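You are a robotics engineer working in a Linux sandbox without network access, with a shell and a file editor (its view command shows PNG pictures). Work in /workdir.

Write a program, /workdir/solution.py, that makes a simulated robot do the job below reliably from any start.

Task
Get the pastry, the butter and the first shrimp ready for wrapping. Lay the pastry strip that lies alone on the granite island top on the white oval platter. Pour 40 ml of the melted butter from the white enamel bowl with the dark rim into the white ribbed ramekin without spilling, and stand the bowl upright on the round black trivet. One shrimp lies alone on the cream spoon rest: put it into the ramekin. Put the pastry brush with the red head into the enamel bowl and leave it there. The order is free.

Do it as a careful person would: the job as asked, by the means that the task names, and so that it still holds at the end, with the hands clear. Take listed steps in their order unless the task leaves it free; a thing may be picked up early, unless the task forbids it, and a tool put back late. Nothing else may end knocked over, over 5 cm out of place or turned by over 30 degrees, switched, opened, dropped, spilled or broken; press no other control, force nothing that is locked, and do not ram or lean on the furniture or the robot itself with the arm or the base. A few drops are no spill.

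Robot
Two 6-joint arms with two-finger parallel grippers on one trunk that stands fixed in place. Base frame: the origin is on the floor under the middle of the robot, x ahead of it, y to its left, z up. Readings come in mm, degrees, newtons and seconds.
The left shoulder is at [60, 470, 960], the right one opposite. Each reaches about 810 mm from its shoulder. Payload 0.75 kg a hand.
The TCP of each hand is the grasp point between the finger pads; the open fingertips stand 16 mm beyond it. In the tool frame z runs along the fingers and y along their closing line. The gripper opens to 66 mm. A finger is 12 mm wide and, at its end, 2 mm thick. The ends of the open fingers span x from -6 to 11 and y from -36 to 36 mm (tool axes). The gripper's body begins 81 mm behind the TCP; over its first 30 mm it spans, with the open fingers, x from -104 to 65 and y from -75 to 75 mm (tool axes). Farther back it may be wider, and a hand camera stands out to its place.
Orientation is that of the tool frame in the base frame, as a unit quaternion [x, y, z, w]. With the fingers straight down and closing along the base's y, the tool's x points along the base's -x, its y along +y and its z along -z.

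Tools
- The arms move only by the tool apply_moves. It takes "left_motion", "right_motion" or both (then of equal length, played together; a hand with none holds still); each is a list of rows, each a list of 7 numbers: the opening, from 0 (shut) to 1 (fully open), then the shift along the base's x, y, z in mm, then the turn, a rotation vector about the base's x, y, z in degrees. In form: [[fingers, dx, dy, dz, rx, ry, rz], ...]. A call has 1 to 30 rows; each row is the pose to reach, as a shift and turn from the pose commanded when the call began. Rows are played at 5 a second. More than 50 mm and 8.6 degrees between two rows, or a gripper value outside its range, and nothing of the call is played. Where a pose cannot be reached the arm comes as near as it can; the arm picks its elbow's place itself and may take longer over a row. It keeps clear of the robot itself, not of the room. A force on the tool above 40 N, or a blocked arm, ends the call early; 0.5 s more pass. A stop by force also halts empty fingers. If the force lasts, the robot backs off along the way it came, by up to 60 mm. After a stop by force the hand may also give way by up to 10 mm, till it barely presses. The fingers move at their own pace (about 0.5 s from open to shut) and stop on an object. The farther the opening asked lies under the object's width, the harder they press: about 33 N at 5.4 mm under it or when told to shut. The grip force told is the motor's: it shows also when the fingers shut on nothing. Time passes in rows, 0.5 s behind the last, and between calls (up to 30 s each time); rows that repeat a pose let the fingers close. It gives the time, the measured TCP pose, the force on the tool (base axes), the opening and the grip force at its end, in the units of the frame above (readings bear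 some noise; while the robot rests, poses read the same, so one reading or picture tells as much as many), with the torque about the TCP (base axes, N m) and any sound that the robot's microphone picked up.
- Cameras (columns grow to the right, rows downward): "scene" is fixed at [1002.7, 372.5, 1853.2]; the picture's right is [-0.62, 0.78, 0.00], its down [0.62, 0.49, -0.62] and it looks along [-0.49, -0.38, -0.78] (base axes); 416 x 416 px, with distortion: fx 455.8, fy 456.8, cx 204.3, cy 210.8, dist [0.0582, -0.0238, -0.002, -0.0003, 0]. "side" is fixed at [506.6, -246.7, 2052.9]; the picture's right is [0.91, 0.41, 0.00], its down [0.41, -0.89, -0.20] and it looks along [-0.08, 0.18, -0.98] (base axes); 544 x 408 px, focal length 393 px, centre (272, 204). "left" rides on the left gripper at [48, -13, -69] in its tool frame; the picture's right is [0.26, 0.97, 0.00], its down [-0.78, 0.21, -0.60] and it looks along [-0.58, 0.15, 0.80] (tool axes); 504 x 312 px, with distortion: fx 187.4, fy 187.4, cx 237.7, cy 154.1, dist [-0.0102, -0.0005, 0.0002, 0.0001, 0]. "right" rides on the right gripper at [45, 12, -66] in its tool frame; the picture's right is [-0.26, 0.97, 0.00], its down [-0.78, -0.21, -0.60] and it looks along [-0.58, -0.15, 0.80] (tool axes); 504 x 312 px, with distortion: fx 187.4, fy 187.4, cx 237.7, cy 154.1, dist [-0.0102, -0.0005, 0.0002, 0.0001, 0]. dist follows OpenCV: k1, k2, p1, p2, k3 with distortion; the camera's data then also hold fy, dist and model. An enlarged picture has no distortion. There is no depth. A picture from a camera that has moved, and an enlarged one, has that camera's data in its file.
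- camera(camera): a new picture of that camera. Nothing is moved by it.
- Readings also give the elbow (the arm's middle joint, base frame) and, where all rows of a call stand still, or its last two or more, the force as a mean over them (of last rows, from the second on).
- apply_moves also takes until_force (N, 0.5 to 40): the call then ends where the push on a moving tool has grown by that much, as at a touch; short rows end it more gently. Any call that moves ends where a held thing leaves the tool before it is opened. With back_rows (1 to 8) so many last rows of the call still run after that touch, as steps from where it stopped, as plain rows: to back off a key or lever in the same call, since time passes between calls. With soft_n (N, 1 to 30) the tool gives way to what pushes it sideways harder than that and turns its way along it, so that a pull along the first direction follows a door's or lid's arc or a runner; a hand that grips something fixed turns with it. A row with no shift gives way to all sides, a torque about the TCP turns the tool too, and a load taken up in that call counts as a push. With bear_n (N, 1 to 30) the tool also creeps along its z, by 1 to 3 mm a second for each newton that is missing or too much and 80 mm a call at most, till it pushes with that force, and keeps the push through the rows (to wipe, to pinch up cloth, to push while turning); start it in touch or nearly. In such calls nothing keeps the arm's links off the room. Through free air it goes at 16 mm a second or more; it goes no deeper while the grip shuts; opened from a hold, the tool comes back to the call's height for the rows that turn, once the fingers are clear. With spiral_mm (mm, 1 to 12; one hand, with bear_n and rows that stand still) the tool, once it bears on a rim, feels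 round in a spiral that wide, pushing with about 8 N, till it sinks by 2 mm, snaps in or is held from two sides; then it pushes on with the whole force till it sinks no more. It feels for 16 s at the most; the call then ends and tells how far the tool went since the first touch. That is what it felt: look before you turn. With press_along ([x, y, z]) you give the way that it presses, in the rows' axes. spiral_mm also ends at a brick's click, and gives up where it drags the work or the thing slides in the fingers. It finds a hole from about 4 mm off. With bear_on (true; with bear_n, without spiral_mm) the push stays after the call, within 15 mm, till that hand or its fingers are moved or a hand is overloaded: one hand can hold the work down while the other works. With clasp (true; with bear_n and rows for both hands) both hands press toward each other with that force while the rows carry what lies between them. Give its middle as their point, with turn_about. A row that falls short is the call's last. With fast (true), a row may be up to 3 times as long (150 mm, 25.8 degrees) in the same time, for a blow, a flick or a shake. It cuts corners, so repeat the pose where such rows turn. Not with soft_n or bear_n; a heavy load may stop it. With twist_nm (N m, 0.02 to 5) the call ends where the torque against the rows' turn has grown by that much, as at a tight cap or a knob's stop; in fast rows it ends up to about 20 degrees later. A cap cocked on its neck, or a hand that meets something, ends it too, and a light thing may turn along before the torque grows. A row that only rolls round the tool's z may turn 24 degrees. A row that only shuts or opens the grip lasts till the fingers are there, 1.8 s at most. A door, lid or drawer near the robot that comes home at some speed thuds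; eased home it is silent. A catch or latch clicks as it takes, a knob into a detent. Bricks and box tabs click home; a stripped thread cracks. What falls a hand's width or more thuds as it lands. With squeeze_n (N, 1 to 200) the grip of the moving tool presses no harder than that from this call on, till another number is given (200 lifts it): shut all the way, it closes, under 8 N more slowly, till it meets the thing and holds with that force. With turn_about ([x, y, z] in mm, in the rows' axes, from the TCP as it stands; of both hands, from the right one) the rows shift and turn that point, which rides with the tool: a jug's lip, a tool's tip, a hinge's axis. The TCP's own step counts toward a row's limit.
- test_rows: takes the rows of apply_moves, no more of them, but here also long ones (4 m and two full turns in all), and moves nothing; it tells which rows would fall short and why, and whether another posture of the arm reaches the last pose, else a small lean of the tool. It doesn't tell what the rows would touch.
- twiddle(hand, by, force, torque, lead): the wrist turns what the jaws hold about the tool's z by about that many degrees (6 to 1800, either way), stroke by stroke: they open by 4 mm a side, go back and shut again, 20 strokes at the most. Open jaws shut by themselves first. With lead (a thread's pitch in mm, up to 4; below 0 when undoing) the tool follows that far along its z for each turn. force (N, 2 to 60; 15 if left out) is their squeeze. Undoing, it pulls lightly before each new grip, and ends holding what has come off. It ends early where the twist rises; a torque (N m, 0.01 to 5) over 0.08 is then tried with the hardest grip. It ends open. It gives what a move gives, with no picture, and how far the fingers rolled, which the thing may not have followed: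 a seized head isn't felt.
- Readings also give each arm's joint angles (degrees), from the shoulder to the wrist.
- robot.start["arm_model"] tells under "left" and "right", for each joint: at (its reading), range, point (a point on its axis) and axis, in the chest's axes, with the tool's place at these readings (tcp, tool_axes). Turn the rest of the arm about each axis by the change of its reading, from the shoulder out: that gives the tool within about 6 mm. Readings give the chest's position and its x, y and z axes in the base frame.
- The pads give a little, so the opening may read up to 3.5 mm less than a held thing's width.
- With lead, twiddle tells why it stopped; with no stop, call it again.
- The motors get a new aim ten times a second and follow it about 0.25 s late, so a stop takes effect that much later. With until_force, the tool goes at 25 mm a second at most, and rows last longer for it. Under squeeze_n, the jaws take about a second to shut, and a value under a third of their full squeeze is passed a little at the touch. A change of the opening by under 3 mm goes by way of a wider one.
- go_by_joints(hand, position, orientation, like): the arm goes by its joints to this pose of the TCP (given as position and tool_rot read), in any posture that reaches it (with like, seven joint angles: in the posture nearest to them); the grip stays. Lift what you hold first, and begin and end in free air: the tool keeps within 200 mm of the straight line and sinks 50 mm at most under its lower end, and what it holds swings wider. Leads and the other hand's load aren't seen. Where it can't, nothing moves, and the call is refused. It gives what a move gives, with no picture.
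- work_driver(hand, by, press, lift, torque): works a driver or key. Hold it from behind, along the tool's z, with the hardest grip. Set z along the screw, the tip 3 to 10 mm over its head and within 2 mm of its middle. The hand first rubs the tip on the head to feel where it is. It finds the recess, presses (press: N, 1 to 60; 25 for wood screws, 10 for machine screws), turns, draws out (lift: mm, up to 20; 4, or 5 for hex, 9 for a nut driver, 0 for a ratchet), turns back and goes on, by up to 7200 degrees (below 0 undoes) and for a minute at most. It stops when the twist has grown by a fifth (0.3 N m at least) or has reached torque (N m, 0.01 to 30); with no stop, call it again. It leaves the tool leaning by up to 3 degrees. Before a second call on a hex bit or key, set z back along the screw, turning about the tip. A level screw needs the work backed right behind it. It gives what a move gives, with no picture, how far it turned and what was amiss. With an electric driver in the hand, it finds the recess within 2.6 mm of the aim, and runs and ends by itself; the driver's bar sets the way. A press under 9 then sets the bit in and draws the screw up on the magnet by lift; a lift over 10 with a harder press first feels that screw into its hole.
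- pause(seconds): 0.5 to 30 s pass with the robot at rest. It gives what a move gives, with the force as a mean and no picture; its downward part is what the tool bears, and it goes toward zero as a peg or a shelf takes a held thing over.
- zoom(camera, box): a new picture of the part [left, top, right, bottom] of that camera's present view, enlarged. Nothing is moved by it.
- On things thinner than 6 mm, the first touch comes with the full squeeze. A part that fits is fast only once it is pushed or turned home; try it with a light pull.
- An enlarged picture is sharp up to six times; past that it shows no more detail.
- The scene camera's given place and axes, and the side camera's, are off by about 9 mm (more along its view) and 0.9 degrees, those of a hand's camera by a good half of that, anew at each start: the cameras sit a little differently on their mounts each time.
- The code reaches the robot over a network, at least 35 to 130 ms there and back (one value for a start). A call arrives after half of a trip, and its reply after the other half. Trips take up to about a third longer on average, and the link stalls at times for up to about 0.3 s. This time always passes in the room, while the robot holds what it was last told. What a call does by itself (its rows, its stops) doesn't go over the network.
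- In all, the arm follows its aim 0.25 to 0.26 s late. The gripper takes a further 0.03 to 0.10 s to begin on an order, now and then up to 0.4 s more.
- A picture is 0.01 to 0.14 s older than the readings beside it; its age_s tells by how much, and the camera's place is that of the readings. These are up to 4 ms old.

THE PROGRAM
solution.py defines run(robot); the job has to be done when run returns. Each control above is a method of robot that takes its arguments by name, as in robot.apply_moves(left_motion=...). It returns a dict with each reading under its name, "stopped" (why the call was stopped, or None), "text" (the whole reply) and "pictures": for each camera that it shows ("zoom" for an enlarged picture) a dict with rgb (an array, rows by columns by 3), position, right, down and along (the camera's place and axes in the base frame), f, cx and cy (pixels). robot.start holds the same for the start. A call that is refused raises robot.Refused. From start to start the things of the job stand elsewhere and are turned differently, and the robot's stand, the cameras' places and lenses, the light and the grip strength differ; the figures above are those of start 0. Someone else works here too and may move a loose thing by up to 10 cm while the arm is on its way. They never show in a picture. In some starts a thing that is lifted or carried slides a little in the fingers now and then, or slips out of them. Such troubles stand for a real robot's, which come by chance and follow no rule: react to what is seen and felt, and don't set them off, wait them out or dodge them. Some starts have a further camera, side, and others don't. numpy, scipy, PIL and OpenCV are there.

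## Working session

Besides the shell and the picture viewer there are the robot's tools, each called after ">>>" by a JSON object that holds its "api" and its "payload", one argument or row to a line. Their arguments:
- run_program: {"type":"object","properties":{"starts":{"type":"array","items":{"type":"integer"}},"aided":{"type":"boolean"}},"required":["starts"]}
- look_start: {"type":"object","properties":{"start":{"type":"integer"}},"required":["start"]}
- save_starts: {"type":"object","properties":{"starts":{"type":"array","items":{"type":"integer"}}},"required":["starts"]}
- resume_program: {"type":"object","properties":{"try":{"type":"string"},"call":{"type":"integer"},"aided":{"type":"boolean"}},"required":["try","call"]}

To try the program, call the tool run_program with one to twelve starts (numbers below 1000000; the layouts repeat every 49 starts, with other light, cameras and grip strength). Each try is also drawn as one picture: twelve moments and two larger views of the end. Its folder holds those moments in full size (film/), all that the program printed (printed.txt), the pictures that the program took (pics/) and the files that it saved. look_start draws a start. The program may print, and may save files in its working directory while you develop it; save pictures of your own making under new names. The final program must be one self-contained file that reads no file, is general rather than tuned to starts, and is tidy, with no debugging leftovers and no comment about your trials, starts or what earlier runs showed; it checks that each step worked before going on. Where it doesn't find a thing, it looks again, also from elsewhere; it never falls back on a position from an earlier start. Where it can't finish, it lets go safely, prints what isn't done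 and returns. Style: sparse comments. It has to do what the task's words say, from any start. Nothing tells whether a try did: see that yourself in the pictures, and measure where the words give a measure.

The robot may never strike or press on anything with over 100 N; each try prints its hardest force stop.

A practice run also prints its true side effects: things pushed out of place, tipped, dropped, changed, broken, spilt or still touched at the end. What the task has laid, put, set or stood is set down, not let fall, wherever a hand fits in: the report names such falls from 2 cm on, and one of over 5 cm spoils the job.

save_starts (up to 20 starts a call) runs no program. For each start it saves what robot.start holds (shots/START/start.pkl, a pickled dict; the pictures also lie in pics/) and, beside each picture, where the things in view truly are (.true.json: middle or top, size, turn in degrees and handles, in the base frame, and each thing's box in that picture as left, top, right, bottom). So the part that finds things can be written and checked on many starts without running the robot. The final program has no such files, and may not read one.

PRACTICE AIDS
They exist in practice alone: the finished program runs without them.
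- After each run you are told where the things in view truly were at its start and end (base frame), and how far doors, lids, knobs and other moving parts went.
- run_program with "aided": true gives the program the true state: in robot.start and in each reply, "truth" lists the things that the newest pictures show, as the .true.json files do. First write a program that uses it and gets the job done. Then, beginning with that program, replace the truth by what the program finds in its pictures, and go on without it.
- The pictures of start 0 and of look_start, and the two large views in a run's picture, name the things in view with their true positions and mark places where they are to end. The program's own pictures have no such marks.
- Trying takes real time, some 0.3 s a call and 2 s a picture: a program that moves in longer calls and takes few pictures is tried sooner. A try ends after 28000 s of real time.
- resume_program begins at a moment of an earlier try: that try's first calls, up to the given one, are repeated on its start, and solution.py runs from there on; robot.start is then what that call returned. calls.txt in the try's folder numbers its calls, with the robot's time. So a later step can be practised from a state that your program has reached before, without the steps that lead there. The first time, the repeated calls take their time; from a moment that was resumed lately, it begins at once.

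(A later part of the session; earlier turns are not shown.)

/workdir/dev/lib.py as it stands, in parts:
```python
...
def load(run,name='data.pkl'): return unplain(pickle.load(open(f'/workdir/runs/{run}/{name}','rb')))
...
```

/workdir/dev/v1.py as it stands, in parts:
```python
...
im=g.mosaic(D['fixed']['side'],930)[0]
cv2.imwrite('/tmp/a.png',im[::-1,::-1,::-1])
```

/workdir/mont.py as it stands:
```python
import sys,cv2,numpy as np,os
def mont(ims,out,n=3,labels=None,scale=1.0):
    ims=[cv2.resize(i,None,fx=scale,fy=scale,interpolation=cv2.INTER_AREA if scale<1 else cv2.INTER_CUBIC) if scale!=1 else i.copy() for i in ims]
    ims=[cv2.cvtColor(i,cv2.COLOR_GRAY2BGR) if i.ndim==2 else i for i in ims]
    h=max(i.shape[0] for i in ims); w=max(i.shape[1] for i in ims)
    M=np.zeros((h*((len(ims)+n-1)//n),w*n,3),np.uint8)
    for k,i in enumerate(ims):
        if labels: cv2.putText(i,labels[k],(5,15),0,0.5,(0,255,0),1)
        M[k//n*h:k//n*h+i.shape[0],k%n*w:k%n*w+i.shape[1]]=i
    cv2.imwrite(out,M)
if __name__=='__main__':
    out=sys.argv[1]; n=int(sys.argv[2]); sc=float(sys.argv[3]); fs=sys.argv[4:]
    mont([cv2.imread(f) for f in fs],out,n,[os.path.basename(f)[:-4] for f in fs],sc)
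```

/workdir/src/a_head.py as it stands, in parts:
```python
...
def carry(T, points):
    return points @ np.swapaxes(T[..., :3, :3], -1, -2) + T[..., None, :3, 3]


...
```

>>> {"api": "run_program", "payload": {
  "starts": [5,8,0],
  "aided": true
}}

```text
start 5: the program ran to its end; ended at 181 s after 165 calls; force stops 0; side effects: none; picture: runs/009_start5/film.png
truly, at the start (base frame, mm): kataifi pastry strip middle [528.0, 101.0, 919.0]; serving platter middle [560.0, 250.0, 928.0], turned -90.0 degrees; white enamel bowl middle [540.0, -150.0, 953.0], turned -90.0 degrees; ramekin middle [550.0, 0.0, 937.0], turned -90.0 degrees; trivet middle [380.0, -6.0, 923.0], turned 174.0 degrees; peeled shrimp middle [634.0, 33.0, 932.0]; pastry brush middle [639.0, -382.0, 920.0], turned 97.0 degrees
truly, at the end (base frame, mm): kataifi pastry strip middle [528.0, 101.0, 919.0]; serving platter middle [560.0, 250.0, 928.0], turned -90.0 degrees; white enamel bowl middle [384.0, -10.0, 971.0], turned -112.0 degrees; ramekin middle [550.0, 0.0, 937.0], turned -90.0 degrees; trivet middle [380.0, -6.0, 923.0], turned 174.0 degrees; peeled shrimp middle [634.0, 33.0, 932.0]; pastry brush middle [639.0, -382.0, 920.0], turned 97.0 degrees; cream spoon rest middle [674.0, 32.0, 941.0], turned -90.0 degrees; lemon middle [690.0, -660.0, 942.0], turned -60.0 degrees; garlic bulb middle [680.0, -760.0, 940.0], turned -90.0 degrees; salt shaker middle [670.0, -890.0, 958.0], turned -90.0 degrees
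': [922.0, 1148.0]}, {'name': 'ramekin', 'centre': [550.0, 0.0, 937.0], 'size': [90.0, 88.0, 46.0], 'yaw': -90.0, 'tilt': 0, 'foot_top_z': [914.0, 960.0]}]
tilt60     t=135.9 err [-0.31  0.52 -0.51] [0.02 0.07 0.02] e [ 0.05 -0.88  0.45 -1.37  0.38  1.16] w 5.2 F [1.7, 0.3, 3.6] q [  48.   35.   75. -107.   53.  -85.]
[{'name': 'white enamel bowl', 'centre': [629.0, -49.0, 1035.0], 'size': [160.0, 156.0, 78.0], 'yaw': -108.0, 'tilt': 63, 'foot_top_z': [922.0, 1149.0]}, {'name': 'ramekin', 'centre': [550.0, 0.0, 937.0], 'size': [90.0, 88.0, 46.0], 'yaw': -90.0, 'tilt': 0, 'foot_top_z': [914.0, 960.0]}]
tilt62     t=139.4 err [-0.81  0.08 -0.83] [ 0.09 -0.09  0.13] e [ 0.03 -0.72  0.13 -0.94  0.45  0.68] w 5.2 F [1.9, 0.7, 3.4] q [  49.   35.   76. -110.   54.  -83.]
[{'name': 'white enamel bowl', 'centre': [627.0, -48.0, 1036.0], 'size': [160.0, 156.0, 78.0], 'yaw': -109.0, 'tilt': 65, 'foot_top_z': [922.0, 1149.0]}, {'name': 'ramekin', 'centre': [550.0, 0.0, 937.0], 'size': [90.0, 88.0, 46.0], 'yaw': -90.0, 'tilt': 0, 'foot_top_z': [914.0, 960.0]}]
[42.44 43.96 45.37 46.68 47.89 49.01 50.05 51.   51.88 52.67 53.39 54.05 54.64 55.16 55.63 56.04 56.4  56.7  56.96 57.17 57.34 57.46 57.55 57.6 ]
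trivet     t=157.6 err [-0.17  0.6  -0.86] [ 0.2  -0.04  0.09] e [-0.21 -0.47 -0.99 -0.76 -0.18  0.19] w 5.2 F [-7.1, -14.6, -4.5] q [ 68.  16.  83. -41.  71. -79.]
down       t=160.2 err [1.42 0.56 2.8 ] [ 0.11 -0.4  -0.15] e [-0.11 -0.51  0.01 -0.45 -0.26  0.41] w 5.2 F [-0.2, 3.1, 4.5] q [ 68.  17.  86. -42.  68. -76.]
down       t=162.0 err [ 1.49  0.33 -0.09] [ 0.   -0.15 -0.02] e [-0.01 -0.65  0.02 -0.33 -0.01  0.49] w 5.2 F [-0.4, 0.8, 4.8] q [ 68.  18.  88. -43.  66. -75.]
down       t=163.7 err [-0.29  0.26  2.45] [ 0.41 -0.37 -0.5 ] e [ 0.03 -0.51  0.11 -0.08 -0.25 -0.32] w 5.2 F [1.6, 2.5, 6.6] q [ 68.  18.  88. -43.  66. -74.]
down       t=165.3 err [0.32 0.57 3.83] [ 0.89 -0.35 -0.43] e [-0.25 -0.28  0.25 -0.07 -0.15 -0.51] w 5.2 F [-1.3, 1.7, 6.3] q [ 68.  18.  88. -43.  66. -73.]
down       t=166.8 err [0.74 0.79 5.43] [ 1.14 -0.39 -0.45] e [-0.15  0.07  0.42  0.08 -0.07 -1.08] w 5.2 F [-0.8, -2.0, 6.9] q [ 68.  18.  89. -43.  65. -73.]
down       t=168.4 err [0.95 0.4  6.54] [ 1.08 -0.5  -0.34] e [-0.15  0.54  0.52  0.32  0.03 -1.46] w 5.5 F [-1.9, -3.3, 10.8] q [ 68.  18.  89. -44.  65. -73.]
open       t=170.1 err [ 0.26  0.01 -2.66] [-0.79  0.44  0.73] e [-0.05 -0.46  0.42 -0.18 -0.07  0.34] w 30.5 F [0.2, 0.5, 4.5] q [ 68.  19.  89. -43.  65. -74.]

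start 8: the program ran to its end; ended at 165 s after 158 calls; force stops 0; side effects: none; picture: runs/009_start8/film.png
truly, at the start (base frame, mm): kataifi pastry strip middle [528.0, 51.0, 919.0]; serving platter middle [560.0, 200.0, 928.0], turned -90.0 degrees; white enamel bowl middle [540.0, -200.0, 953.0], turned -90.0 degrees; ramekin middle [550.0, -50.0, 937.0], turned -90.0 degrees; trivet middle [375.0, -122.0, 923.0], turned -90.0 degrees; peeled shrimp middle [634.0, -17.0, 932.0]; pastry brush middle [535.0, -376.0, 920.0], turned -23.0 degrees
truly, at the end (base frame, mm): kataifi pastry strip middle [528.0, 51.0, 919.0]; serving platter middle [560.0, 200.0, 928.0], turned -90.0 degrees; white enamel bowl middle [374.0, -123.0, 971.0], turned -100.0 degrees; ramekin middle [550.0, -50.0, 937.0], turned -90.0 degrees; trivet middle [375.0, -122.0, 923.0], turned -90.0 degrees; peeled shrimp middle [634.0, -17.0, 932.0]; pastry brush middle [535.0, -376.0, 920.0], turned -23.0 degrees; cream spoon rest middle [674.0, -18.0, 941.0], turned -90.0 degrees; lemon middle [690.0, -710.0, 942.0], turned -60.0 degrees; garlic bulb middle [680.0, -810.0, 940.0], turned -90.0 degrees
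1146.0]}, {'name': 'ramekin', 'centre': [550.0, -50.0, 937.0], 'size': [90.0, 88.0, 46.0], 'yaw': -90.0, 'tilt': 0, 'foot_top_z': [914.0, 960.0]}]
tilt60     t=120.5 err [-1.25  0.38 -0.57] [ 0.01 -0.06  0.04] e [ 0.15 -0.72 -0.21 -0.39  0.36  0.24] w 3.2 F [0.2, -1.3, 3.3] q [  44.   28.   87. -112.   51.  -77.]
[{'name': 'white enamel bowl', 'centre': [635.0, -96.0, 1031.0], 'size': [160.0, 156.0, 78.0], 'yaw': -100.0, 'tilt': 63, 'foot_top_z': [914.0, 1148.0]}, {'name': 'ramekin', 'centre': [550.0, -50.0, 937.0], 'size': [90.0, 88.0, 46.0], 'yaw': -90.0, 'tilt': 0, 'foot_top_z': [914.0, 960.0]}]
tilt62     t=123.8 err [ 0.11 -0.13 -0.3 ] [-0.2   0.31 -0.11] e [ 0.22 -0.72  0.06 -0.9   0.52  0.99] w 3.2 F [2.7, 1.2, 4.5] q [  45.   29.   87. -114.   53.  -77.]
[{'name': 'white enamel bowl', 'centre': [635.0, -96.0, 1032.0], 'size': [160.0, 156.0, 78.0], 'yaw': -101.0, 'tilt': 64, 'foot_top_z': [914.0, 1149.0]}, {'name': 'ramekin', 'centre': [550.0, -50.0, 937.0], 'size': [90.0, 88.0, 46.0], 'yaw': -90.0, 'tilt': 0, 'foot_top_z': [914.0, 960.0]}]
[54.99 57.03 58.97 60.82 62.58 64.25 65.85 67.38 68.83 70.2  71.51 72.76 73.95 75.08 76.15 77.18 78.15 79.07 79.94 80.78 81.57 82.31 83.03 83.7 ]
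trivet     t=141.2 err [-0.37 -0.49 -0.5 ] [ 0.11  0.05 -0.19] e [-0.3  -2.   -0.94 -0.    0.25 -0.09] w 3.2 F [1.6, 4.4, -7.8] q [ 61.  -4. 109. -41.  62. -80.]
down       t=143.8 err [0.93 1.35 0.5 ] [ 0.43 -0.18  0.33] e [-0.1  -0.27 -0.09 -0.47 -0.11  0.25] w 3.2 F [-0.2, 2.6, 5.0] q [ 61.  -2. 112. -43.  58. -77.]
down       t=145.6 err [1.23 0.96 4.24] [ 0.91 -0.38  0.06] e [ 0.18  0.11  0.04 -0.26  0.16 -0.03] w 3.2 F [1.6, 3.2, 8.9] q [ 61.  -2. 113. -44.  57. -75.]
down       t=147.2 err [0.97 0.06 5.09] [ 0.86 -0.62 -0.2 ] e [ 0.25  0.54  0.14  0.07  0.11 -0.51] w 3.5 F [1.0, 0.0, 12.0] q [ 61.  -2. 114. -45.  56. -74.]
down       t=148.8 err [1.07 0.19 7.62] [ 0.83 -0.88 -0.22] e [ 0.2   1.04  0.38  0.52 -0.14 -0.91] w 3.5 F [-0.7, 2.7, 17.6] q [ 61.  -2. 114. -45.  56. -74.]
down       t=150.4 err [1.56 0.62 9.94] [ 0.73 -1.13  0.24] e [ 0.1   1.73  0.73  1.05 -0.29 -0.91] w 3.8 F [-3.5, -1.8, 24.5] q [ 62.  -2. 114. -46.  56. -74.]
down       t=152.5 err [ 2.26  0.44 12.24] [ 1.39 -1.38 -0.26] e [-0.27  2.6   1.17  1.55 -0.54 -0.9 ] w 3.8 F [-5.0, -2.4, 31.4] q [ 61.  -2. 115. -46.  56. -72.]
open       t=154.1 err [ -3.32  -2.18 -17.06] [-1.68  1.98 -0.35] e [-0.17 -0.3  -0.03 -0.15 -0.04 -0.2 ] w 29.8 F [-1.6, -2.1, 1.7] q [ 61.   1. 116. -44.  55. -73.]

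start 0: the program ran to its end; ended at 175 s after 173 calls; force stops 0; side effects: none; picture: runs/009_start0/film.png
truly, at the start (base frame, mm): kataifi pastry strip middle [578.0, 101.0, 919.0]; serving platter middle [610.0, 250.0, 928.0], turned -90.0 degrees; white enamel bowl middle [661.0, -208.0, 953.0], turned -174.0 degrees; ramekin middle [600.0, 0.0, 937.0], turned -90.0 degrees; trivet middle [425.0, -72.0, 923.0], turned -90.0 degrees; peeled shrimp middle [684.0, 33.0, 932.0]; pastry brush middle [589.0, -378.0, 920.0], turned 171.0 degrees
truly, at the end (base frame, mm): kataifi pastry strip middle [578.0, 101.0, 919.0]; serving platter middle [610.0, 250.0, 928.0], turned -90.0 degrees; white enamel bowl middle [431.0, -74.0, 971.0], turned 177.0 degrees; ramekin middle [600.0, 0.0, 937.0], turned -90.0 degrees; trivet middle [425.0, -72.0, 923.0], turned -90.0 degrees; peeled shrimp middle [684.0, 33.0, 932.0]; pastry brush middle [589.0, -378.0, 920.0], turned 171.0 degrees; cream spoon rest middle [724.0, 31.0, 941.0], turned -90.0 degrees; lemon middle [740.0, -660.0, 942.0], turned -60.0 degrees; garlic bulb middle [730.0, -760.0, 940.0], turned -90.0 degrees
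_z': [921.0, 1152.0]}, {'name': 'ramekin', 'centre': [600.0, 0.0, 937.0], 'size': [90.0, 88.0, 46.0], 'yaw': -90.0, 'tilt': 0, 'foot_top_z': [914.0, 960.0]}]
tilt60     t=134.2 err [-0.44 -0.31 -1.22] [ 0.11  0.03 -0.08] e [ 0.16 -1.12 -0.16 -0.42  0.25  0.37] w 5.5 F [-1.5, -2.3, 1.6] q [  44.   42.   61. -102.   47.  -88.]
[{'name': 'white enamel bowl', 'centre': [681.0, -48.0, 1038.0], 'size': [160.0, 156.0, 78.0], 'yaw': -145.0, 'tilt': 61, 'foot_top_z': [921.0, 1154.0]}, {'name': 'ramekin', 'centre': [600.0, 0.0, 937.0], 'size': [90.0, 88.0, 46.0], 'yaw': -90.0, 'tilt': 0, 'foot_top_z': [914.0, 960.0]}]
tilt62     t=137.6 err [-0.49 -0.25 -0.04] [ 0.15 -0.02 -0.08] e [ 0.15 -1.12 -0.29 -0.38  0.35  0.08] w 5.5 F [7.2, 5.5, 2.3] q [  44.   42.   62. -105.   48.  -86.]
[{'name': 'white enamel bowl', 'centre': [680.0, -47.0, 1039.0], 'size': [160.0, 156.0, 78.0], 'yaw': -143.0, 'tilt': 62, 'foot_top_z': [922.0, 1156.0]}, {'name': 'ramekin', 'centre': [600.0, 0.0, 937.0], 'size': [90.0, 88.0, 46.0], 'yaw': -90.0, 'tilt': 0, 'foot_top_z': [914.0, 960.0]}]
[27.48 30.76 33.76 36.53 39.1  41.51 43.76 45.88 47.87 49.75 51.53 53.22 54.82 56.34 57.78 59.16 60.47 61.72 62.91 64.04 65.13 66.16 67.16 68.11]
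trivet     t=153.6 err [-0.67 -0.68 -0.55] [-0.09 -0.11 -0.19] e [ 0.02 -2.33 -0.25 -0.25 -0.19  0.39] w 5.5 F [10.4, 16.7, 1.1] q [ 58.   8.  94. -39.  62. -82.]
down       t=156.2 err [ 0.01 -0.12  0.7 ] [ 0.32  0.05 -0.32] e [-0.07 -0.42  0.04 -0.51 -0.35  0.24] w 5.5 F [0.0, 2.4, 4.6] q [ 58.  10.  97. -40.  59. -78.]
down       t=157.8 err [ 0.34 -0.1  -0.67] [ 0.19  0.05 -0.17] e [-0.07 -0.45 -0.09 -0.35 -0.06  0.07] w 5.5 F [1.9, 3.2, 4.3] q [ 58.  10.  98. -41.  57. -77.]
down       t=159.2 err [-0.03 -0.85  0.15] [-0.22  0.15 -0.03] e [-0.07 -0.37 -0.05 -0.45 -0.25  0.32] w 5.5 F [0.9, 3.4, 5.5] q [ 58.  10.  99. -42.  57. -77.]
down       t=160.4 err [ 0.16 -0.17  0.83] [0.11 0.04 0.09] e [-0.07 -0.33  0.   -0.43 -0.21  0.47] w 5.5 F [1.0, 3.4, 6.6] q [ 58.  11.  99. -42.  57. -76.]
down       t=161.6 err [0.84 0.32 2.53] [ 0.59 -0.39 -0.07] e [-0.07 -0.1  -0.02 -0.27  0.01  0.06] w 5.5 F [1.1, 3.0, 8.2] q [ 58.  11.  99. -42.  56. -75.]
down       t=163.0 err [1.22 0.6  5.15] [ 0.72 -0.71 -0.18] e [-0.07  0.18  0.11  0.3   0.12 -0.46] w 5.5 F [0.0, 0.6, 9.4] q [ 58.  11. 100. -43.  56. -74.]
open       t=165.3 err [0.92 0.52 5.29] [ 0.63 -0.8  -0.33] e [-0.17  0.18  0.11  0.3  -0.08 -0.56] w 30.5 F [-0.5, -2.3, -1.1] q [ 58.  11. 100. -43.  56. -74.]
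```

```bash
cd /workdir && for s in 5 8 0; do grep -v "^\[{" runs/009_start$s/printed.txt | cut -c1-220; done | head -150
```

```text
{'left': 7, 'right': 7} 25.6
-1 59.0 270.0 [40.81 47.63 50.79] [60. 60. 60.] 3.0
1 62.0 270.0 [40.81 47.63 50.79] [60.   50.03 36.58] 4.0
view [-38.06  27.62  59.56 -11.58  58.55  19.95] 60.0
view       t=38.6 err [-1.03 -1.37 -1.24] [-0.13 -0.08 -0.45] e [-0.1  -2.59 -0.25  0.15 -0.37 -0.32] w 66.0 F [21.6, -16.4, 6.2] q [-37.  27.  60. -15.  58.  20.]
over       t=45.1 err [ 0.78 -0.48 -0.8 ] [-0.23  0.06  0.23] e [-0.   -2.34  0.14 -0.35 -0.38  0.17] w 30.0 F [12.3, 7.0, 0.9] q [  28.    8.   89.  -12.   42. -143.]
pre        t=48.8 err [-0.33  0.7  -0.61] [ 0.24  0.   -0.02] e [ 0.14 -0.15 -1.05  0.31  0.39 -0.2 ] w 30.0 F [-13.4, -8.1, -3.1] q [  30.   11.   95.  -16.   34. -137.]
at         t=55.1 err [-0.31 -0.3  -0.83] [-0.21 -0.01 -0.14] e [-0.12 -2.34  0.06  0.22 -0.31 -0.11] w 30.0 F [16.2, 9.4, 0.5] q [  31.   14.   98.  -22.   28. -131.]
shut       t=56.9 err [-0.8   0.52  3.77] [ 0.68 -0.37 -0.59] e [-0.22 -1.84 -0.04  0.42 -0.01 -1.01] w 5.7 F [12.5, 8.3, 0.4] q [  31.   14.   98.  -22.   28. -130.]
t: 56.9
left_position: [515.9, 72.4, 1056.2]
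left_tool_rot: [0.422, 0.846, -0.17, 0.278]
left_ft_force: [9.1, -7.4, 0.5]
left_mean force: [9.93, -7.26, 1.02]
left_moment: [0.13, 0.03, -0.05]
left_gripper_width: 66.0
left_grasp_force: 0.1
left_joint angles: [36.9, 26.9, 0.0, 60.6, 15.2, 57.3, -20.3]
left_elbow: [211.2, 357.0, 1201.0]
right_position: [539.1, -222.1, 979.5]
right_tool_rot: [0.931, -0.029, 0.347, -0.112]
right_ft_force: [12.5, 8.3, 0.4]
right_mean force: [13.24, 8.75, 0.85]
right_moment: [0.14, 0.33, -0.09]
right_gripper_width: 5.7
right_grasp_force: 32.6
right_joint angles: [31.1, 13.6, 0.0, 98.2, -22.0, 28.0, -129.8]
right_elbow: [170.0, -404.0, 1236.9]
right joints allow a turn about the tool's z of: [300.0, -40.0]
chest position: [0.1, 0.1, 960.0]
chest axes: [[1.0, 0.0, 0.0], [0.0, 1.0, 0.0], [0.0, 0.0, 1.0]]
lift       t=59.0 err [2.75 3.24 9.69] [ 1.46 -1.01 -0.39] e [-0.17 -3.02 -0.98  0.34  0.16 -0.24] w 5.5 F [0.5, 1.3, -12.9] q [  31.   13.   96.  -20.   30. -132.]
lift       t=60.4 err [0.34 0.79 2.94] [ 0.31 -0.31  0.11] e [-0.12 -2.91 -1.14  0.41  0.32 -0.01] w 5.5 F [2.6, 1.8, -11.8] q [  31.   13.   96.  -19.   31. -134.]
lift       t=62.0 err [-0.39  0.1   1.57] [ 0.05  0.24 -0.19] e [-0.12 -2.91 -0.9   0.13 -0.19  0.03] w 5.4 F [1.1, 0.3, -12.1] q [  31.   12.   94.  -18.   34. -135.]
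lift       t=64.0 err [-0.63 -0.41  0.27] [ 0.13  0.24 -0.09] e [-0.12 -2.92 -1.    0.01 -0.28  0.03] w 5.4 F [0.9, 1.2, -12.4] q [  31.   11.   90.  -16.   39. -138.]
lifted     t=64.0 err [-0.63 -0.41  0.27] [ 0.13  0.24 -0.09] e [-0.12 -2.92 -1.    0.01 -0.28  0.03] w 5.4 F [0.9, 1.2, -12.4] q [  31.   11.   90.  -16.   39. -138.]
[64.23 63.36 62.48 61.58 60.67 59.74 58.79 57.83 56.84 55.84 54.81 53.76 52.69 51.58 50.46 49.3  48.1  46.88 45.61 44.3  42.95 41.56 40.1  38.6 ]
carried    t=72.9 err [0.32 0.4  0.64] [-0.14 -0.3   0.11] e [ 0.22 -0.87 -0.88 -0.69  0.36  0.82] w 5.4 F [-14.0, -14.9, -4.4] q [  44.   34.   64.  -70.   43. -108.]
tilt36     t=80.5 err [ 0.02 -0.22 -1.  ] [-0.02  0.17 -0.11] e [-0.08 -0.99 -0.25 -0.26  0.2   0.39] w 5.4 F [-0.8, -1.8, 1.2] q [  44.   34.   64.  -70.   43. -108.]
tilt40     t=90.0 err [-1.    0.15  1.48] [ 0.54 -0.17  0.22] e [ 0.18 -3.36 -0.41 -0.28  0.06  0.17] w 5.4 F [17.8, 17.6, -2.8] q [  44.   33.   67.  -77.   43. -102.]
tilt43     t=98.7 err [ 0.18  0.44 -0.5 ] [ 0.12 -0.12  0.25] e [ 0.23 -0.87 -0.38 -0.1   0.37  0.16] w 5.3 F [-0.2, 0.4, 2.4] q [ 45.  34.  68. -82.  44. -99.]
tilt46     t=102.2 err [-0.14  0.51 -0.33] [ 0.24 -0.01 -0.03] e [ 0.12 -0.97 -0.13 -0.66  0.21  0.7 ] w 5.3 F [3.2, 2.2, 3.3] q [ 46.  34.  69. -87.  45. -96.]
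tilt48     t=110.7 err [ 0.31 -0.55  0.88] [ 0.01 -0.16 -0.25] e [-0.13 -3.54 -0.03 -0.62 -0.1   0.74] w 5.3 F [15.3, 17.6, -4.4] q [ 46.  34.  70. -90.  46. -94.]
tilt50     t=115.4 err [-0.51 -0.33 -1.57] [-0.26  0.23 -0.13] e [-0.12 -0.98  0.01 -0.63 -0.13  0.74] w 5.3 F [-6.3, -5.6, 0.6] q [ 46.  34.  71. -93.  47. -92.]
tilt52     t=119.5 err [-0.2  0.5 -0. ] [0.11 0.14 0.03] e [ 0.07 -1.01  0.25 -0.83  0.05  0.64] w 5.3 F [1.5, 0.8, 2.9] q [ 47.  34.  72. -96.  48. -90.]
tilt54     t=123.1 err [-1.29 -0.05 -1.19] [-0.03 -0.07 -0.1 ] e [-0.02 -1.11 -0.08 -0.43 -0.02  0.25] w 5.3 F [2.9, 1.8, 3.3] q [ 47.  34.  73. -99.  50. -88.]
tilt56     t=128.4 err [ 0.2  -0.64  0.18] [-0.1   0.17 -0.07] e [ 0.06 -0.82  0.28 -1.4   0.26  1.43] w 5.3 F [-1.5, -1.7, 1.3] q [  48.   34.   73. -102.   50.  -88.]
tilt58     t=132.3 err [-0.03  0.11 -0.26] [ 0.26 -0.07  0.14] e [ 0.05 -0.74  0.23 -1.17  0.38  0.92] w 5.3 F [1.5, 0.5, 3.3] q [  48.   35.   74. -105.   52.  -85.]
tilt60     t=135.9 err [-0.31  0.52 -0.51] [0.02 0.07 0.02] e [ 0.05 -0.88  0.45 -1.37  0.38  1.16] w 5.2 F [1.7, 0.3, 3.6] q [  48.   35.   75. -107.   53.  -85.]
tilt62     t=139.4 err [-0.81  0.08 -0.83] [ 0.09 -0.09  0.13] e [ 0.03 -0.72  0.13 -0.94  0.45  0.68] w 5.2 F [1.9, 0.7, 3.4] q [  49.   35.   76. -110.   54.  -83.]
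[42.44 43.96 45.37 46.68 47.89 49.01 50.05 51.   51.88 52.67 53.39 54.05 54.64 55.16 55.63 56.04 56.4  56.7  56.96 57.17 57.34 57.46 57.55 57.6 ]
trivet     t=157.6 err [-0.17  0.6  -0.86] [ 0.2  -0.04  0.09] e [-0.21 -0.47 -0.99 -0.76 -0.18  0.19] w 5.2 F [-7.1, -14.6, -4.5] q [ 68.  16.  83. -41.  71. -79.]
down       t=160.2 err [1.42 0.56 2.8 ] [ 0.11 -0.4  -0.15] e [-0.11 -0.51  0.01 -0.45 -0.26  0.41] w 5.2 F [-0.2, 3.1, 4.5] q [ 68.  17.  86. -42.  68. -76.]
down       t=162.0 err [ 1.49  0.33 -0.09] [ 0.   -0.15 -0.02] e [-0.01 -0.65  0.02 -0.33 -0.01  0.49] w 5.2 F [-0.4, 0.8, 4.8] q [ 68.  18.  88. -43.  66. -75.]
down       t=163.7 err [-0.29  0.26  2.45] [ 0.41 -0.37 -0.5 ] e [ 0.03 -0.51  0.11 -0.08 -0.25 -0.32] w 5.2 F [1.6, 2.5, 6.6] q [ 68.  18.  88. -43.  66. -74.]
down       t=165.3 err [0.32 0.57 3.83] [ 0.89 -0.35 -0.43] e [-0.25 -0.28  0.25 -0.07 -0.15 -0.51] w 5.2 F [-1.3, 1.7, 6.3] q [ 68.  18.  88. -43.  66. -73.]
down       t=166.8 err [0.74 0.79 5.43] [ 1.14 -0.39 -0.45] e [-0.15  0.07  0.42  0.08 -0.07 -1.08] w 5.2 F [-0.8, -2.0, 6.9] q [ 68.  18.  89. -43.  65. -73.]
down       t=168.4 err [0.95 0.4  6.54] [ 1.08 -0.5  -0.34] e [-0.15  0.54  0.52  0.32  0.03 -1.46] w 5.5 F [-1.9, -3.3, 10.8] q [ 68.  18.  89. -44.  65. -73.]
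open       t=170.1 err [ 0.26  0.01 -2.66] [-0.79  0.44  0.73] e [-0.05 -0.46  0.42 -0.18 -0.07  0.34] w 30.5 F [0.2, 0.5, 4.5] q [ 68.  19.  89. -43.  65. -74.]
{'left': 7, 'right': 7} 24.1
-1 58.5 260.0 [52.84 59.46 62.62] [60. 60. 60.] 3.0
1 61.5 260.0 [52.84 59.46 62.62] [60.   34.8  19.68] 4.0
view [-42.05  37.69  42.18  -8.35  65.06  14.08] 60.0
view       t=37.3 err [-0.55 -0.14 -1.71] [-0.03  0.    0.11] e [-0.18 -2.82 -0.49 -0.16  0.04  0.39] w 65.9 F [26.0, -22.8, 9.0] q [-42.  37.  43.  -7.  65.  12.]
over       t=43.5 err [ 0.31  0.02 -0.66] [-0.19  0.08  0.14] e [-0.18 -2.08  0.17 -0.35 -0.47  0.02] w 30.1 F [16.0, 10.0, 4.2] q [  26.    3.   96.  -19.   42. -132.]
pre        t=47.1 err [-0.06  0.51  1.16] [ 0.28  0.21 -0.22] e [-0.18 -0.41 -0.6  -0.08 -0.13 -0.02] w 30.1 F [-8.4, -3.9, -2.1] q [  28.    6.  101.  -24.   36. -125.]
at         t=52.2 err [-0.56 -0.43  0.25] [ 0.28  0.   -0.08] e [ 0.17 -0.14 -0.14  0.29  0.06 -0.47] w 30.1 F [4.1, 0.6, 6.5] q [  29.    9.  105.  -30.   29. -117.]
shut       t=53.9 err [-1.17  0.66 -0.07] [ 0.59  0.2  -0.2 ] e [ 0.07 -0.24 -0.14 -0.11 -0.04 -0.57] w 4.8 F [-0.6, -0.9, 7.3] q [  29.    9.  105.  -30.   29. -117.]
t: 53.9
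left_position: [515.1, 25.1, 1053.8]
left_tool_rot: [0.427, 0.852, -0.135, 0.271]
left_ft_force: [0.9, -1.0, -4.8]
left_mean force: [0.04, -0.49, -4.83]
left_moment: [-0.16, -0.32, 0.09]
left_gripper_width: 65.9
left_grasp_force: 0.1
left_joint angles: [42.4, 36.9, 0.0, 42.9, 6.7, 65.6, -11.8]
left_elbow: [228.1, 316.1, 1164.1]
right_position: [525.6, -268.3, 975.8]
right_tool_rot: [0.928, -0.108, 0.346, -0.088]
right_ft_force: [-0.6, -0.9, 7.3]
right_mean force: [-1.21, -1.29, 5.01]
right_moment: [0.23, 0.57, -0.07]
right_gripper_width: 4.8
right_grasp_force: 24.1
right_joint angles: [28.9, 9.3, 0.0, 104.8, -29.6, 29.4, -116.6]
right_elbow: [153.9, -417.8, 1246.9]
right joints allow a turn about the tool's z of: [290.0, -60.0]
chest position: [-0.2, 0.0, 959.8]
chest axes: [[1.0, 0.0, 0.0001], [0.0, 1.0, 0.0], [-0.0001, 0.0, 1.0]]
lift       t=56.0 err [ 2.34  1.72 12.46] [ 1.34 -1.6  -0.11] e [ 0.07 -2.18 -1.    0.22  0.03  0.03] w 3.8 F [-0.4, -0.6, -10.1] q [  29.    8.  103.  -29.   30. -118.]
lift       t=57.6 err [-0.36  0.47  2.61] [ 0.18 -0.24  0.02] e [ 0.07 -0.93 -1.19  0.08 -0.05  0.21] w 3.8 F [-10.9, -7.3, -7.1] q [  29.    8.  102.  -27.   33. -120.]
lift       t=59.5 err [ 0.08  0.76 -0.84] [0.22 0.01 0.25] e [ 0.07 -2.55 -1.23 -0.08  0.31  0.31] w 3.8 F [-0.7, -0.4, -12.9] q [  29.    7.  101.  -25.   35. -122.]
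lift       t=61.7 err [ 0.41 -0.14 -0.02] [-0.29  0.05  0.17] e [ 0.07 -2.71 -1.01  0.01 -0.07  0.66] w 3.8 F [-0.3, -0.9, -11.9] q [  29.    6.   97.  -23.   40. -126.]
lifted     t=61.7 err [ 0.41 -0.14 -0.02] [-0.29  0.05  0.17] e [ 0.07 -2.71 -1.01  0.01 -0.07  0.66] w 3.8 F [-0.3, -0.9, -11.9] q [  29.    6.   97.  -23.   40. -126.]
[71.34 70.68 70.   69.31 68.6  67.87 67.12 66.35 65.56 64.75 63.91 63.06 62.18 61.28 60.36 59.41 58.43 57.43 56.39 55.33 54.24 53.11 51.95 50.75]
carried    t=70.1 err [-0.31 -0.32  0.67] [ 0.01 -0.24 -0.16] e [ 0.15 -0.8  -1.12 -0.63  0.03  0.36] w 3.2 F [-15.0, -13.4, -4.0] q [  39.   27.   76.  -74.   38. -102.]
tilt36     t=72.9 err [-0.11  0.3   1.26] [ 0.02 -0.33 -0.15] e [ 0.05 -0.8  -1.01  0.02 -0.07  0.01] w 3.2 F [-12.7, -11.7, -2.9] q [  39.   27.   76.  -74.   38. -102.]
tilt40     t=79.5 err [-0.73 -0.05  0.1 ] [-0.09  0.07 -0.06] e [ 0.11 -0.75 -0.21 -0.49 -0.07  0.5 ] w 3.2 F [2.4, 1.6, 3.4] q [ 40.  27.  78. -81.  39. -97.]
tilt43     t=83.5 err [-1.16  0.53 -1.29] [-0.07  0.15  0.06] e [ 0.18 -0.71 -0.38 -0.49  0.38  0.4 ] w 3.2 F [2.6, 0.5, 3.1] q [ 41.  27.  80. -87.  40. -93.]
tilt46     t=91.8 err [-1.07  0.26  1.87] [-0.07 -0.02 -0.13] e [ 0.12 -3.14  0.03 -0.56 -0.08  0.73] w 3.2 F [11.6, 8.1, -6.1] q [ 42.  27.  81. -92.  41. -90.]
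tilt48     t=95.3 err [ 0.18 -0.67 -1.01] [-0.09  0.18 -0.04] e [ 0.3  -0.74 -0.03 -0.66  0.4   0.95] w 3.2 F [2.1, 0.0, 3.8] q [ 42.  27.  82. -95.  42. -88.]
tilt50     t=98.7 err [-0.75  0.51 -1.15] [ 0.14  0.12 -0.01] e [ 0.22 -0.75 -0.11 -0.76  0.41  0.75] w 3.2 F [0.1, -2.0, 3.0] q [ 42.  27.  83. -98.  44. -85.]
tilt52     t=102.4 err [-0.61  0.56 -0.  ] [ 0.19 -0.09  0.06] e [ 0.21 -0.82  0.01 -0.61  0.41  0.44] w 3.2 F [3.0, 0.8, 3.4] q [  43.   27.   84. -102.   45.  -83.]
tilt54     t=110.3 err [-0.2  -0.92  1.66] [-0.1  -0.3  -0.02] e [-0.09 -3.01 -0.18 -0.31  0.22  0.24] w 3.2 F [15.1, 14.4, -5.7] q [  43.   27.   84. -105.   46.  -81.]
tilt56     t=113.7 err [ 0.12  0.06 -0.21] [-0.38  0.05 -0.21] e [ 0.16 -0.78  0.1  -0.87  0.29  0.73] w 3.2 F [2.6, 0.7, 3.5] q [  44.   28.   85. -107.   48.  -80.]
tilt58     t=117.3 err [-0.59  0.58 -1.03] [-0.42 -0.08  0.25] e [ 0.27 -0.72 -0.15 -0.48  0.5   0.56] w 3.2 F [3.2, 1.2, 3.9] q [  44.   28.   86. -110.   49.  -79.]
tilt60     t=120.5 err [-1.25  0.38 -0.57] [ 0.01 -0.06  0.04] e [ 0.15 -0.72 -0.21 -0.39  0.36  0.24] w 3.2 F [0.2, -1.3, 3.3] q [  44.   28.   87. -112.   51.  -77.]
tilt62     t=123.8 err [ 0.11 -0.13 -0.3 ] [-0.2   0.31 -0.11] e [ 0.22 -0.72  0.06 -0.9   0.52  0.99] w 3.2 F [2.7, 1.2, 4.5] q [  45.   29.   87. -114.   53.  -77.]
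[54.99 57.03 58.97 60.82 62.58 64.25 65.85 67.38 68.83 70.2  71.51 72.76 73.95 75.08 76.15 77.18 78.15 79.07 79.94 80.78 81.57 82.31 83.03 83.7 ]
trivet     t=141.2 err [-0.37 -0.49 -0.5 ] [ 0.11  0.05 -0.19] e [-0.3  -2.   -0.94 -0.    0.25 -0.09] w 3.2 F [1.6, 4.4, -7.8] q [ 61.  -4. 109. -41.  62. -80.]
down       t=143.8 err [0.93 1.35 0.5 ] [ 0.43 -0.18  0.33] e [-0.1  -0.27 -0.09 -0.47 -0.11  0.25] w 3.2 F [-0.2, 2.6, 5.0] q [ 61.  -2. 112. -43.  58. -77.]
down       t=145.6 err [1.23 0.96 4.24] [ 0.91 -0.38  0.06] e [ 0.18  0.11  0.04 -0.26  0.16 -0.03] w 3.2 F [1.6, 3.2, 8.9] q [ 61.  -2. 113. -44.  57. -75.]
down       t=147.2 err [0.97 0.06 5.09] [ 0.86 -0.62 -0.2 ] e [ 0.25  0.54  0.14  0.07  0.11 -0.51] w 3.5 F [1.0, 0.0, 12.0] q [ 61.  -2. 114. -45.  56. -74.]
down       t=148.8 err [1.07 0.19 7.62] [ 0.83 -0.88 -0.22] e [ 0.2   1.04  0.38  0.52 -0.14 -0.91] w 3.5 F [-0.7, 2.7, 17.6] q [ 61.  -2. 114. -45.  56. -74.]
down       t=150.4 err [1.56 0.62 9.94] [ 0.73 -1.13  0.24] e [ 0.1   1.73  0.73  1.05 -0.29 -0.91] w 3.8 F [-3.5, -1.8, 24.5] q [ 62.  -2. 114. -46.  56. -74.]
down       t=152.5 err [ 2.26  0.44 12.24] [ 1.39 -1.38 -0.26] e [-0.27  2.6   1.17  1.55 -0.54 -0.9 ] w 3.8 F [-5.0, -2.4, 31.4] q [ 61.  -2. 115. -46.  56. -72.]
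open       t=154.1 err [ -3.32  -2.18 -17.06] [-1.68  1.98 -0.35] e [-0.17 -0.3  -0.03 -0.15 -0.04 -0.2 ] w 29.8 F [-1.6, -2.1, 1.7] q [ 61.   1. 116. -44.  55. -73.]
{'left': 7, 'right': 7} 23.7
-1 58.18982538889 255.0 [23.85 33.54 37.78] [60. 60. 60.] 3.0
1 61.18982538889 255.0 [23.85 33.54 37.78] [60.   34.8  19.68] 4.0
view [-34.43  40.7   36.86 -12.81  68.71  21.61] 60.0
view       t=37.6 err [-0.68  0.74 -0.86] [ 0.49  0.24 -0.22] e [-0.12 -3.29  0.74 -0.25 -0.64  0.21] w 66.0 F [31.3, -20.8, 11.3] q [-35.  41.  36. -12.  69.  21.]
over       t=43.4 err [-0.87 -0.57  0.28] [-0.06  0.2   0.1 ] e [-0.06 -0.49  0.05 -0.4  -0.66  0.01] w 30.0 F [-2.5, -0.4, 3.5] q [  20.   23.   66.  -15.   51. -133.]
pre        t=50.5 err [-0.12  1.81  0.93] [-0.07 -0.25  0.17] e [-0.25 -2.58 -0.93  0.37  0.24 -0.07] w 30.0 F [-1.3, -0.4, -7.9] q [  21.   25.   72.  -18.   43. -128.]
at         t=55.4 err [ 0.16 -0.3  -0.41] [ 0.05 -0.09  0.2 ] e [ 0.16 -0.45  0.02 -0.09 -0.11  0.32] w 30.0 F [4.9, 1.5, 6.6] q [  22.   28.   75.  -21.   38. -124.]
shut       t=57.0 err [-0.25  1.29 -0.24] [ 0.12 -0.09 -0.01] e [ 0.06 -0.45  0.02  0.01 -0.01 -0.08] w 5.8 F [-3.7, -1.6, 4.0] q [  22.   28.   75.  -22.   38. -123.]
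t: 57.0
left_position: [566.9, 70.6, 1055.8]
left_tool_rot: [0.438, 0.843, -0.14, 0.278]
left_ft_force: [18.9, -13.1, 5.8]
left_mean force: [19.01, -12.95, 6.32]
left_moment: [0.21, 0.17, -0.02]
left_gripper_width: 66.0
left_grasp_force: 0.2
left_joint angles: [34.7, 40.6, 0.0, 36.4, 12.2, 68.8, -21.1]
left_elbow: [258.1, 333.1, 1148.9]
right_position: [643.8, -280.0, 976.9]
right_tool_rot: [0.916, -0.18, 0.349, -0.085]
right_ft_force: [-3.7, -1.6, 4.0]
right_mean force: [-1.56, -0.7, 4.59]
right_moment: [0.18, -0.28, 0.14]
right_gripper_width: 5.8
right_grasp_force: 32.7
right_joint angles: [22.2, 28.3, 0.0, 75.4, -21.5, 37.9, -123.1]
right_elbow: [240.3, -396.0, 1196.3]
right joints allow a turn about the tool's z of: [300.0, -50.0]
chest position: [-0.2, -0.2, 959.9]
chest axes: [[1.0, 0.0, 0.0002], [0.0, 1.0, 0.0], [-0.0002, 0.0, 1.0]]
lift       t=59.6 err [ 2.85  1.21 10.72] [ 1.25 -1.16 -0.27] e [-0.09 -3.3  -0.97 -0.09 -0.03  0.44] w 5.8 F [-0.2, -0.6, -11.7] q [  22.   27.   73.  -20.   39. -124.]
```

```bash
cd /workdir/dev && cat > v2.py <<'E'
from lib import *
D=load(sys.argv[1]); ims=[];lab=[]
for k,vs in D['views'].items():
    for v in vs:
        if eval(sys.argv[2]): ims.append(cv2.resize(v.rgb[:,:,::-1],(320,int(320*v.size[1]/v.size[0])))); lab.append(k+' '+v.name)
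H=max(i.shape[0] for i in ims); n=5
out=np.zeros((H*((len(ims)+n-1)//n),320*n,3),np.uint8)
for i,(im,l) in enumerate(zip(ims,lab)):
    cv2.putText(im,l,(2,12),0,0.5,(0,255,0)); out[i//n*H:i//n*H+im.shape[0],i%n*320:i%n*320+320]=im
cv2.imwrite('/tmp/a.png',out)
if 'pour' in D:
  for t,T,tr in D['pour']: print(t,[(x['centre'],x['tilt']) for x in tr if 'bowl' in x['name']],carry(T@np.linalg.inv(D['G']),np.array([[0,0,39.]])))
E
python3 v2.py 009_start5 "v.name=='left'"
```

```text
36 [([642.0, -57.0, 1027.0], 39)] [[ 638.07  -51.09 1028.99]]
40 [([640.0, -55.0, 1032.0], 43)] [[ 635.75  -49.55 1032.72]]
43 [([640.0, -54.0, 1030.0], 46)] [[ 635.75  -48.89 1030.47]]
46 [([638.0, -54.0, 1031.0], 49)] [[ 634.33  -48.08 1031.06]]
48 [([638.0, -55.0, 1033.0], 51)] [[ 634.13  -48.83 1032.6 ]]
50 [([636.0, -54.0, 1030.0], 53)] [[ 631.83  -48.14 1030.13]]
52 [([635.0, -52.0, 1033.0], 55)] [[ 630.9   -46.31 1032.47]]
54 [([633.0, -52.0, 1032.0], 57)] [[ 628.85  -46.31 1031.53]]
56 [([633.0, -52.0, 1034.0], 59)] [[ 628.82  -46.18 1033.12]]
58 [([631.0, -50.0, 1035.0], 61)] [[ 627.17  -44.24 1033.86]]
60 [([629.0, -49.0, 1035.0], 63)] [[ 625.44  -43.23 1033.93]]
62 [([627.0, -48.0, 1036.0], 65)] [[ 623.4   -42.65 1034.33]]
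```

View /tmp/a.png

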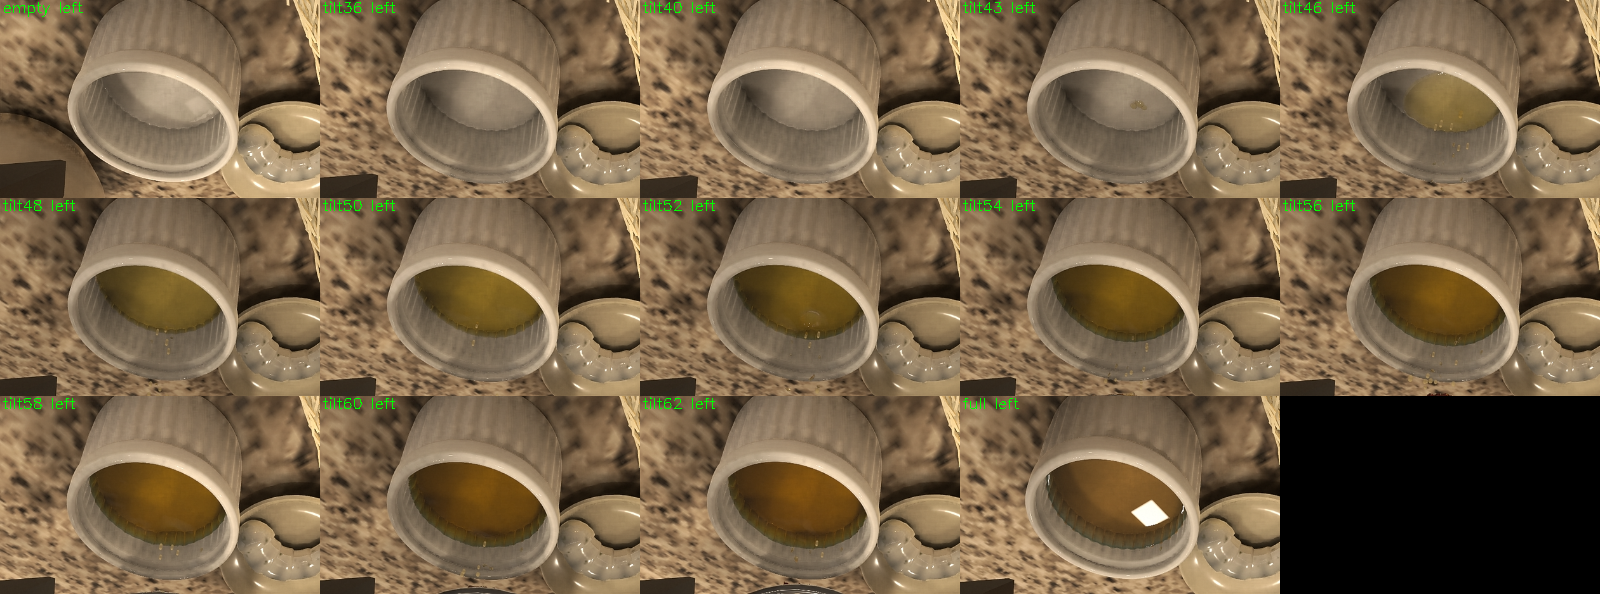

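```bash
cd /workdir/dev && python3 v2.py 009_start5 "v.name!='left'" >/dev/null; python3 v2.py 009_start8 False | tail -3;  python3 v2.py 009_start0 False | tail -3; python3 v2.py 009_start5 "v.name!='left'" >/dev/null
```

```text
Traceback (most recent call last):
  File "/workdir/dev/v2.py", line 6, in <module>
    H=max(i.shape[0] for i in ims); n=5
ValueError: max() iterable argument is empty
Traceback (most recent call last):
  File "/workdir/dev/v2.py", line 6, in <module>
    H=max(i.shape[0] for i in ims); n=5
ValueError: max() iterable argument is empty
```

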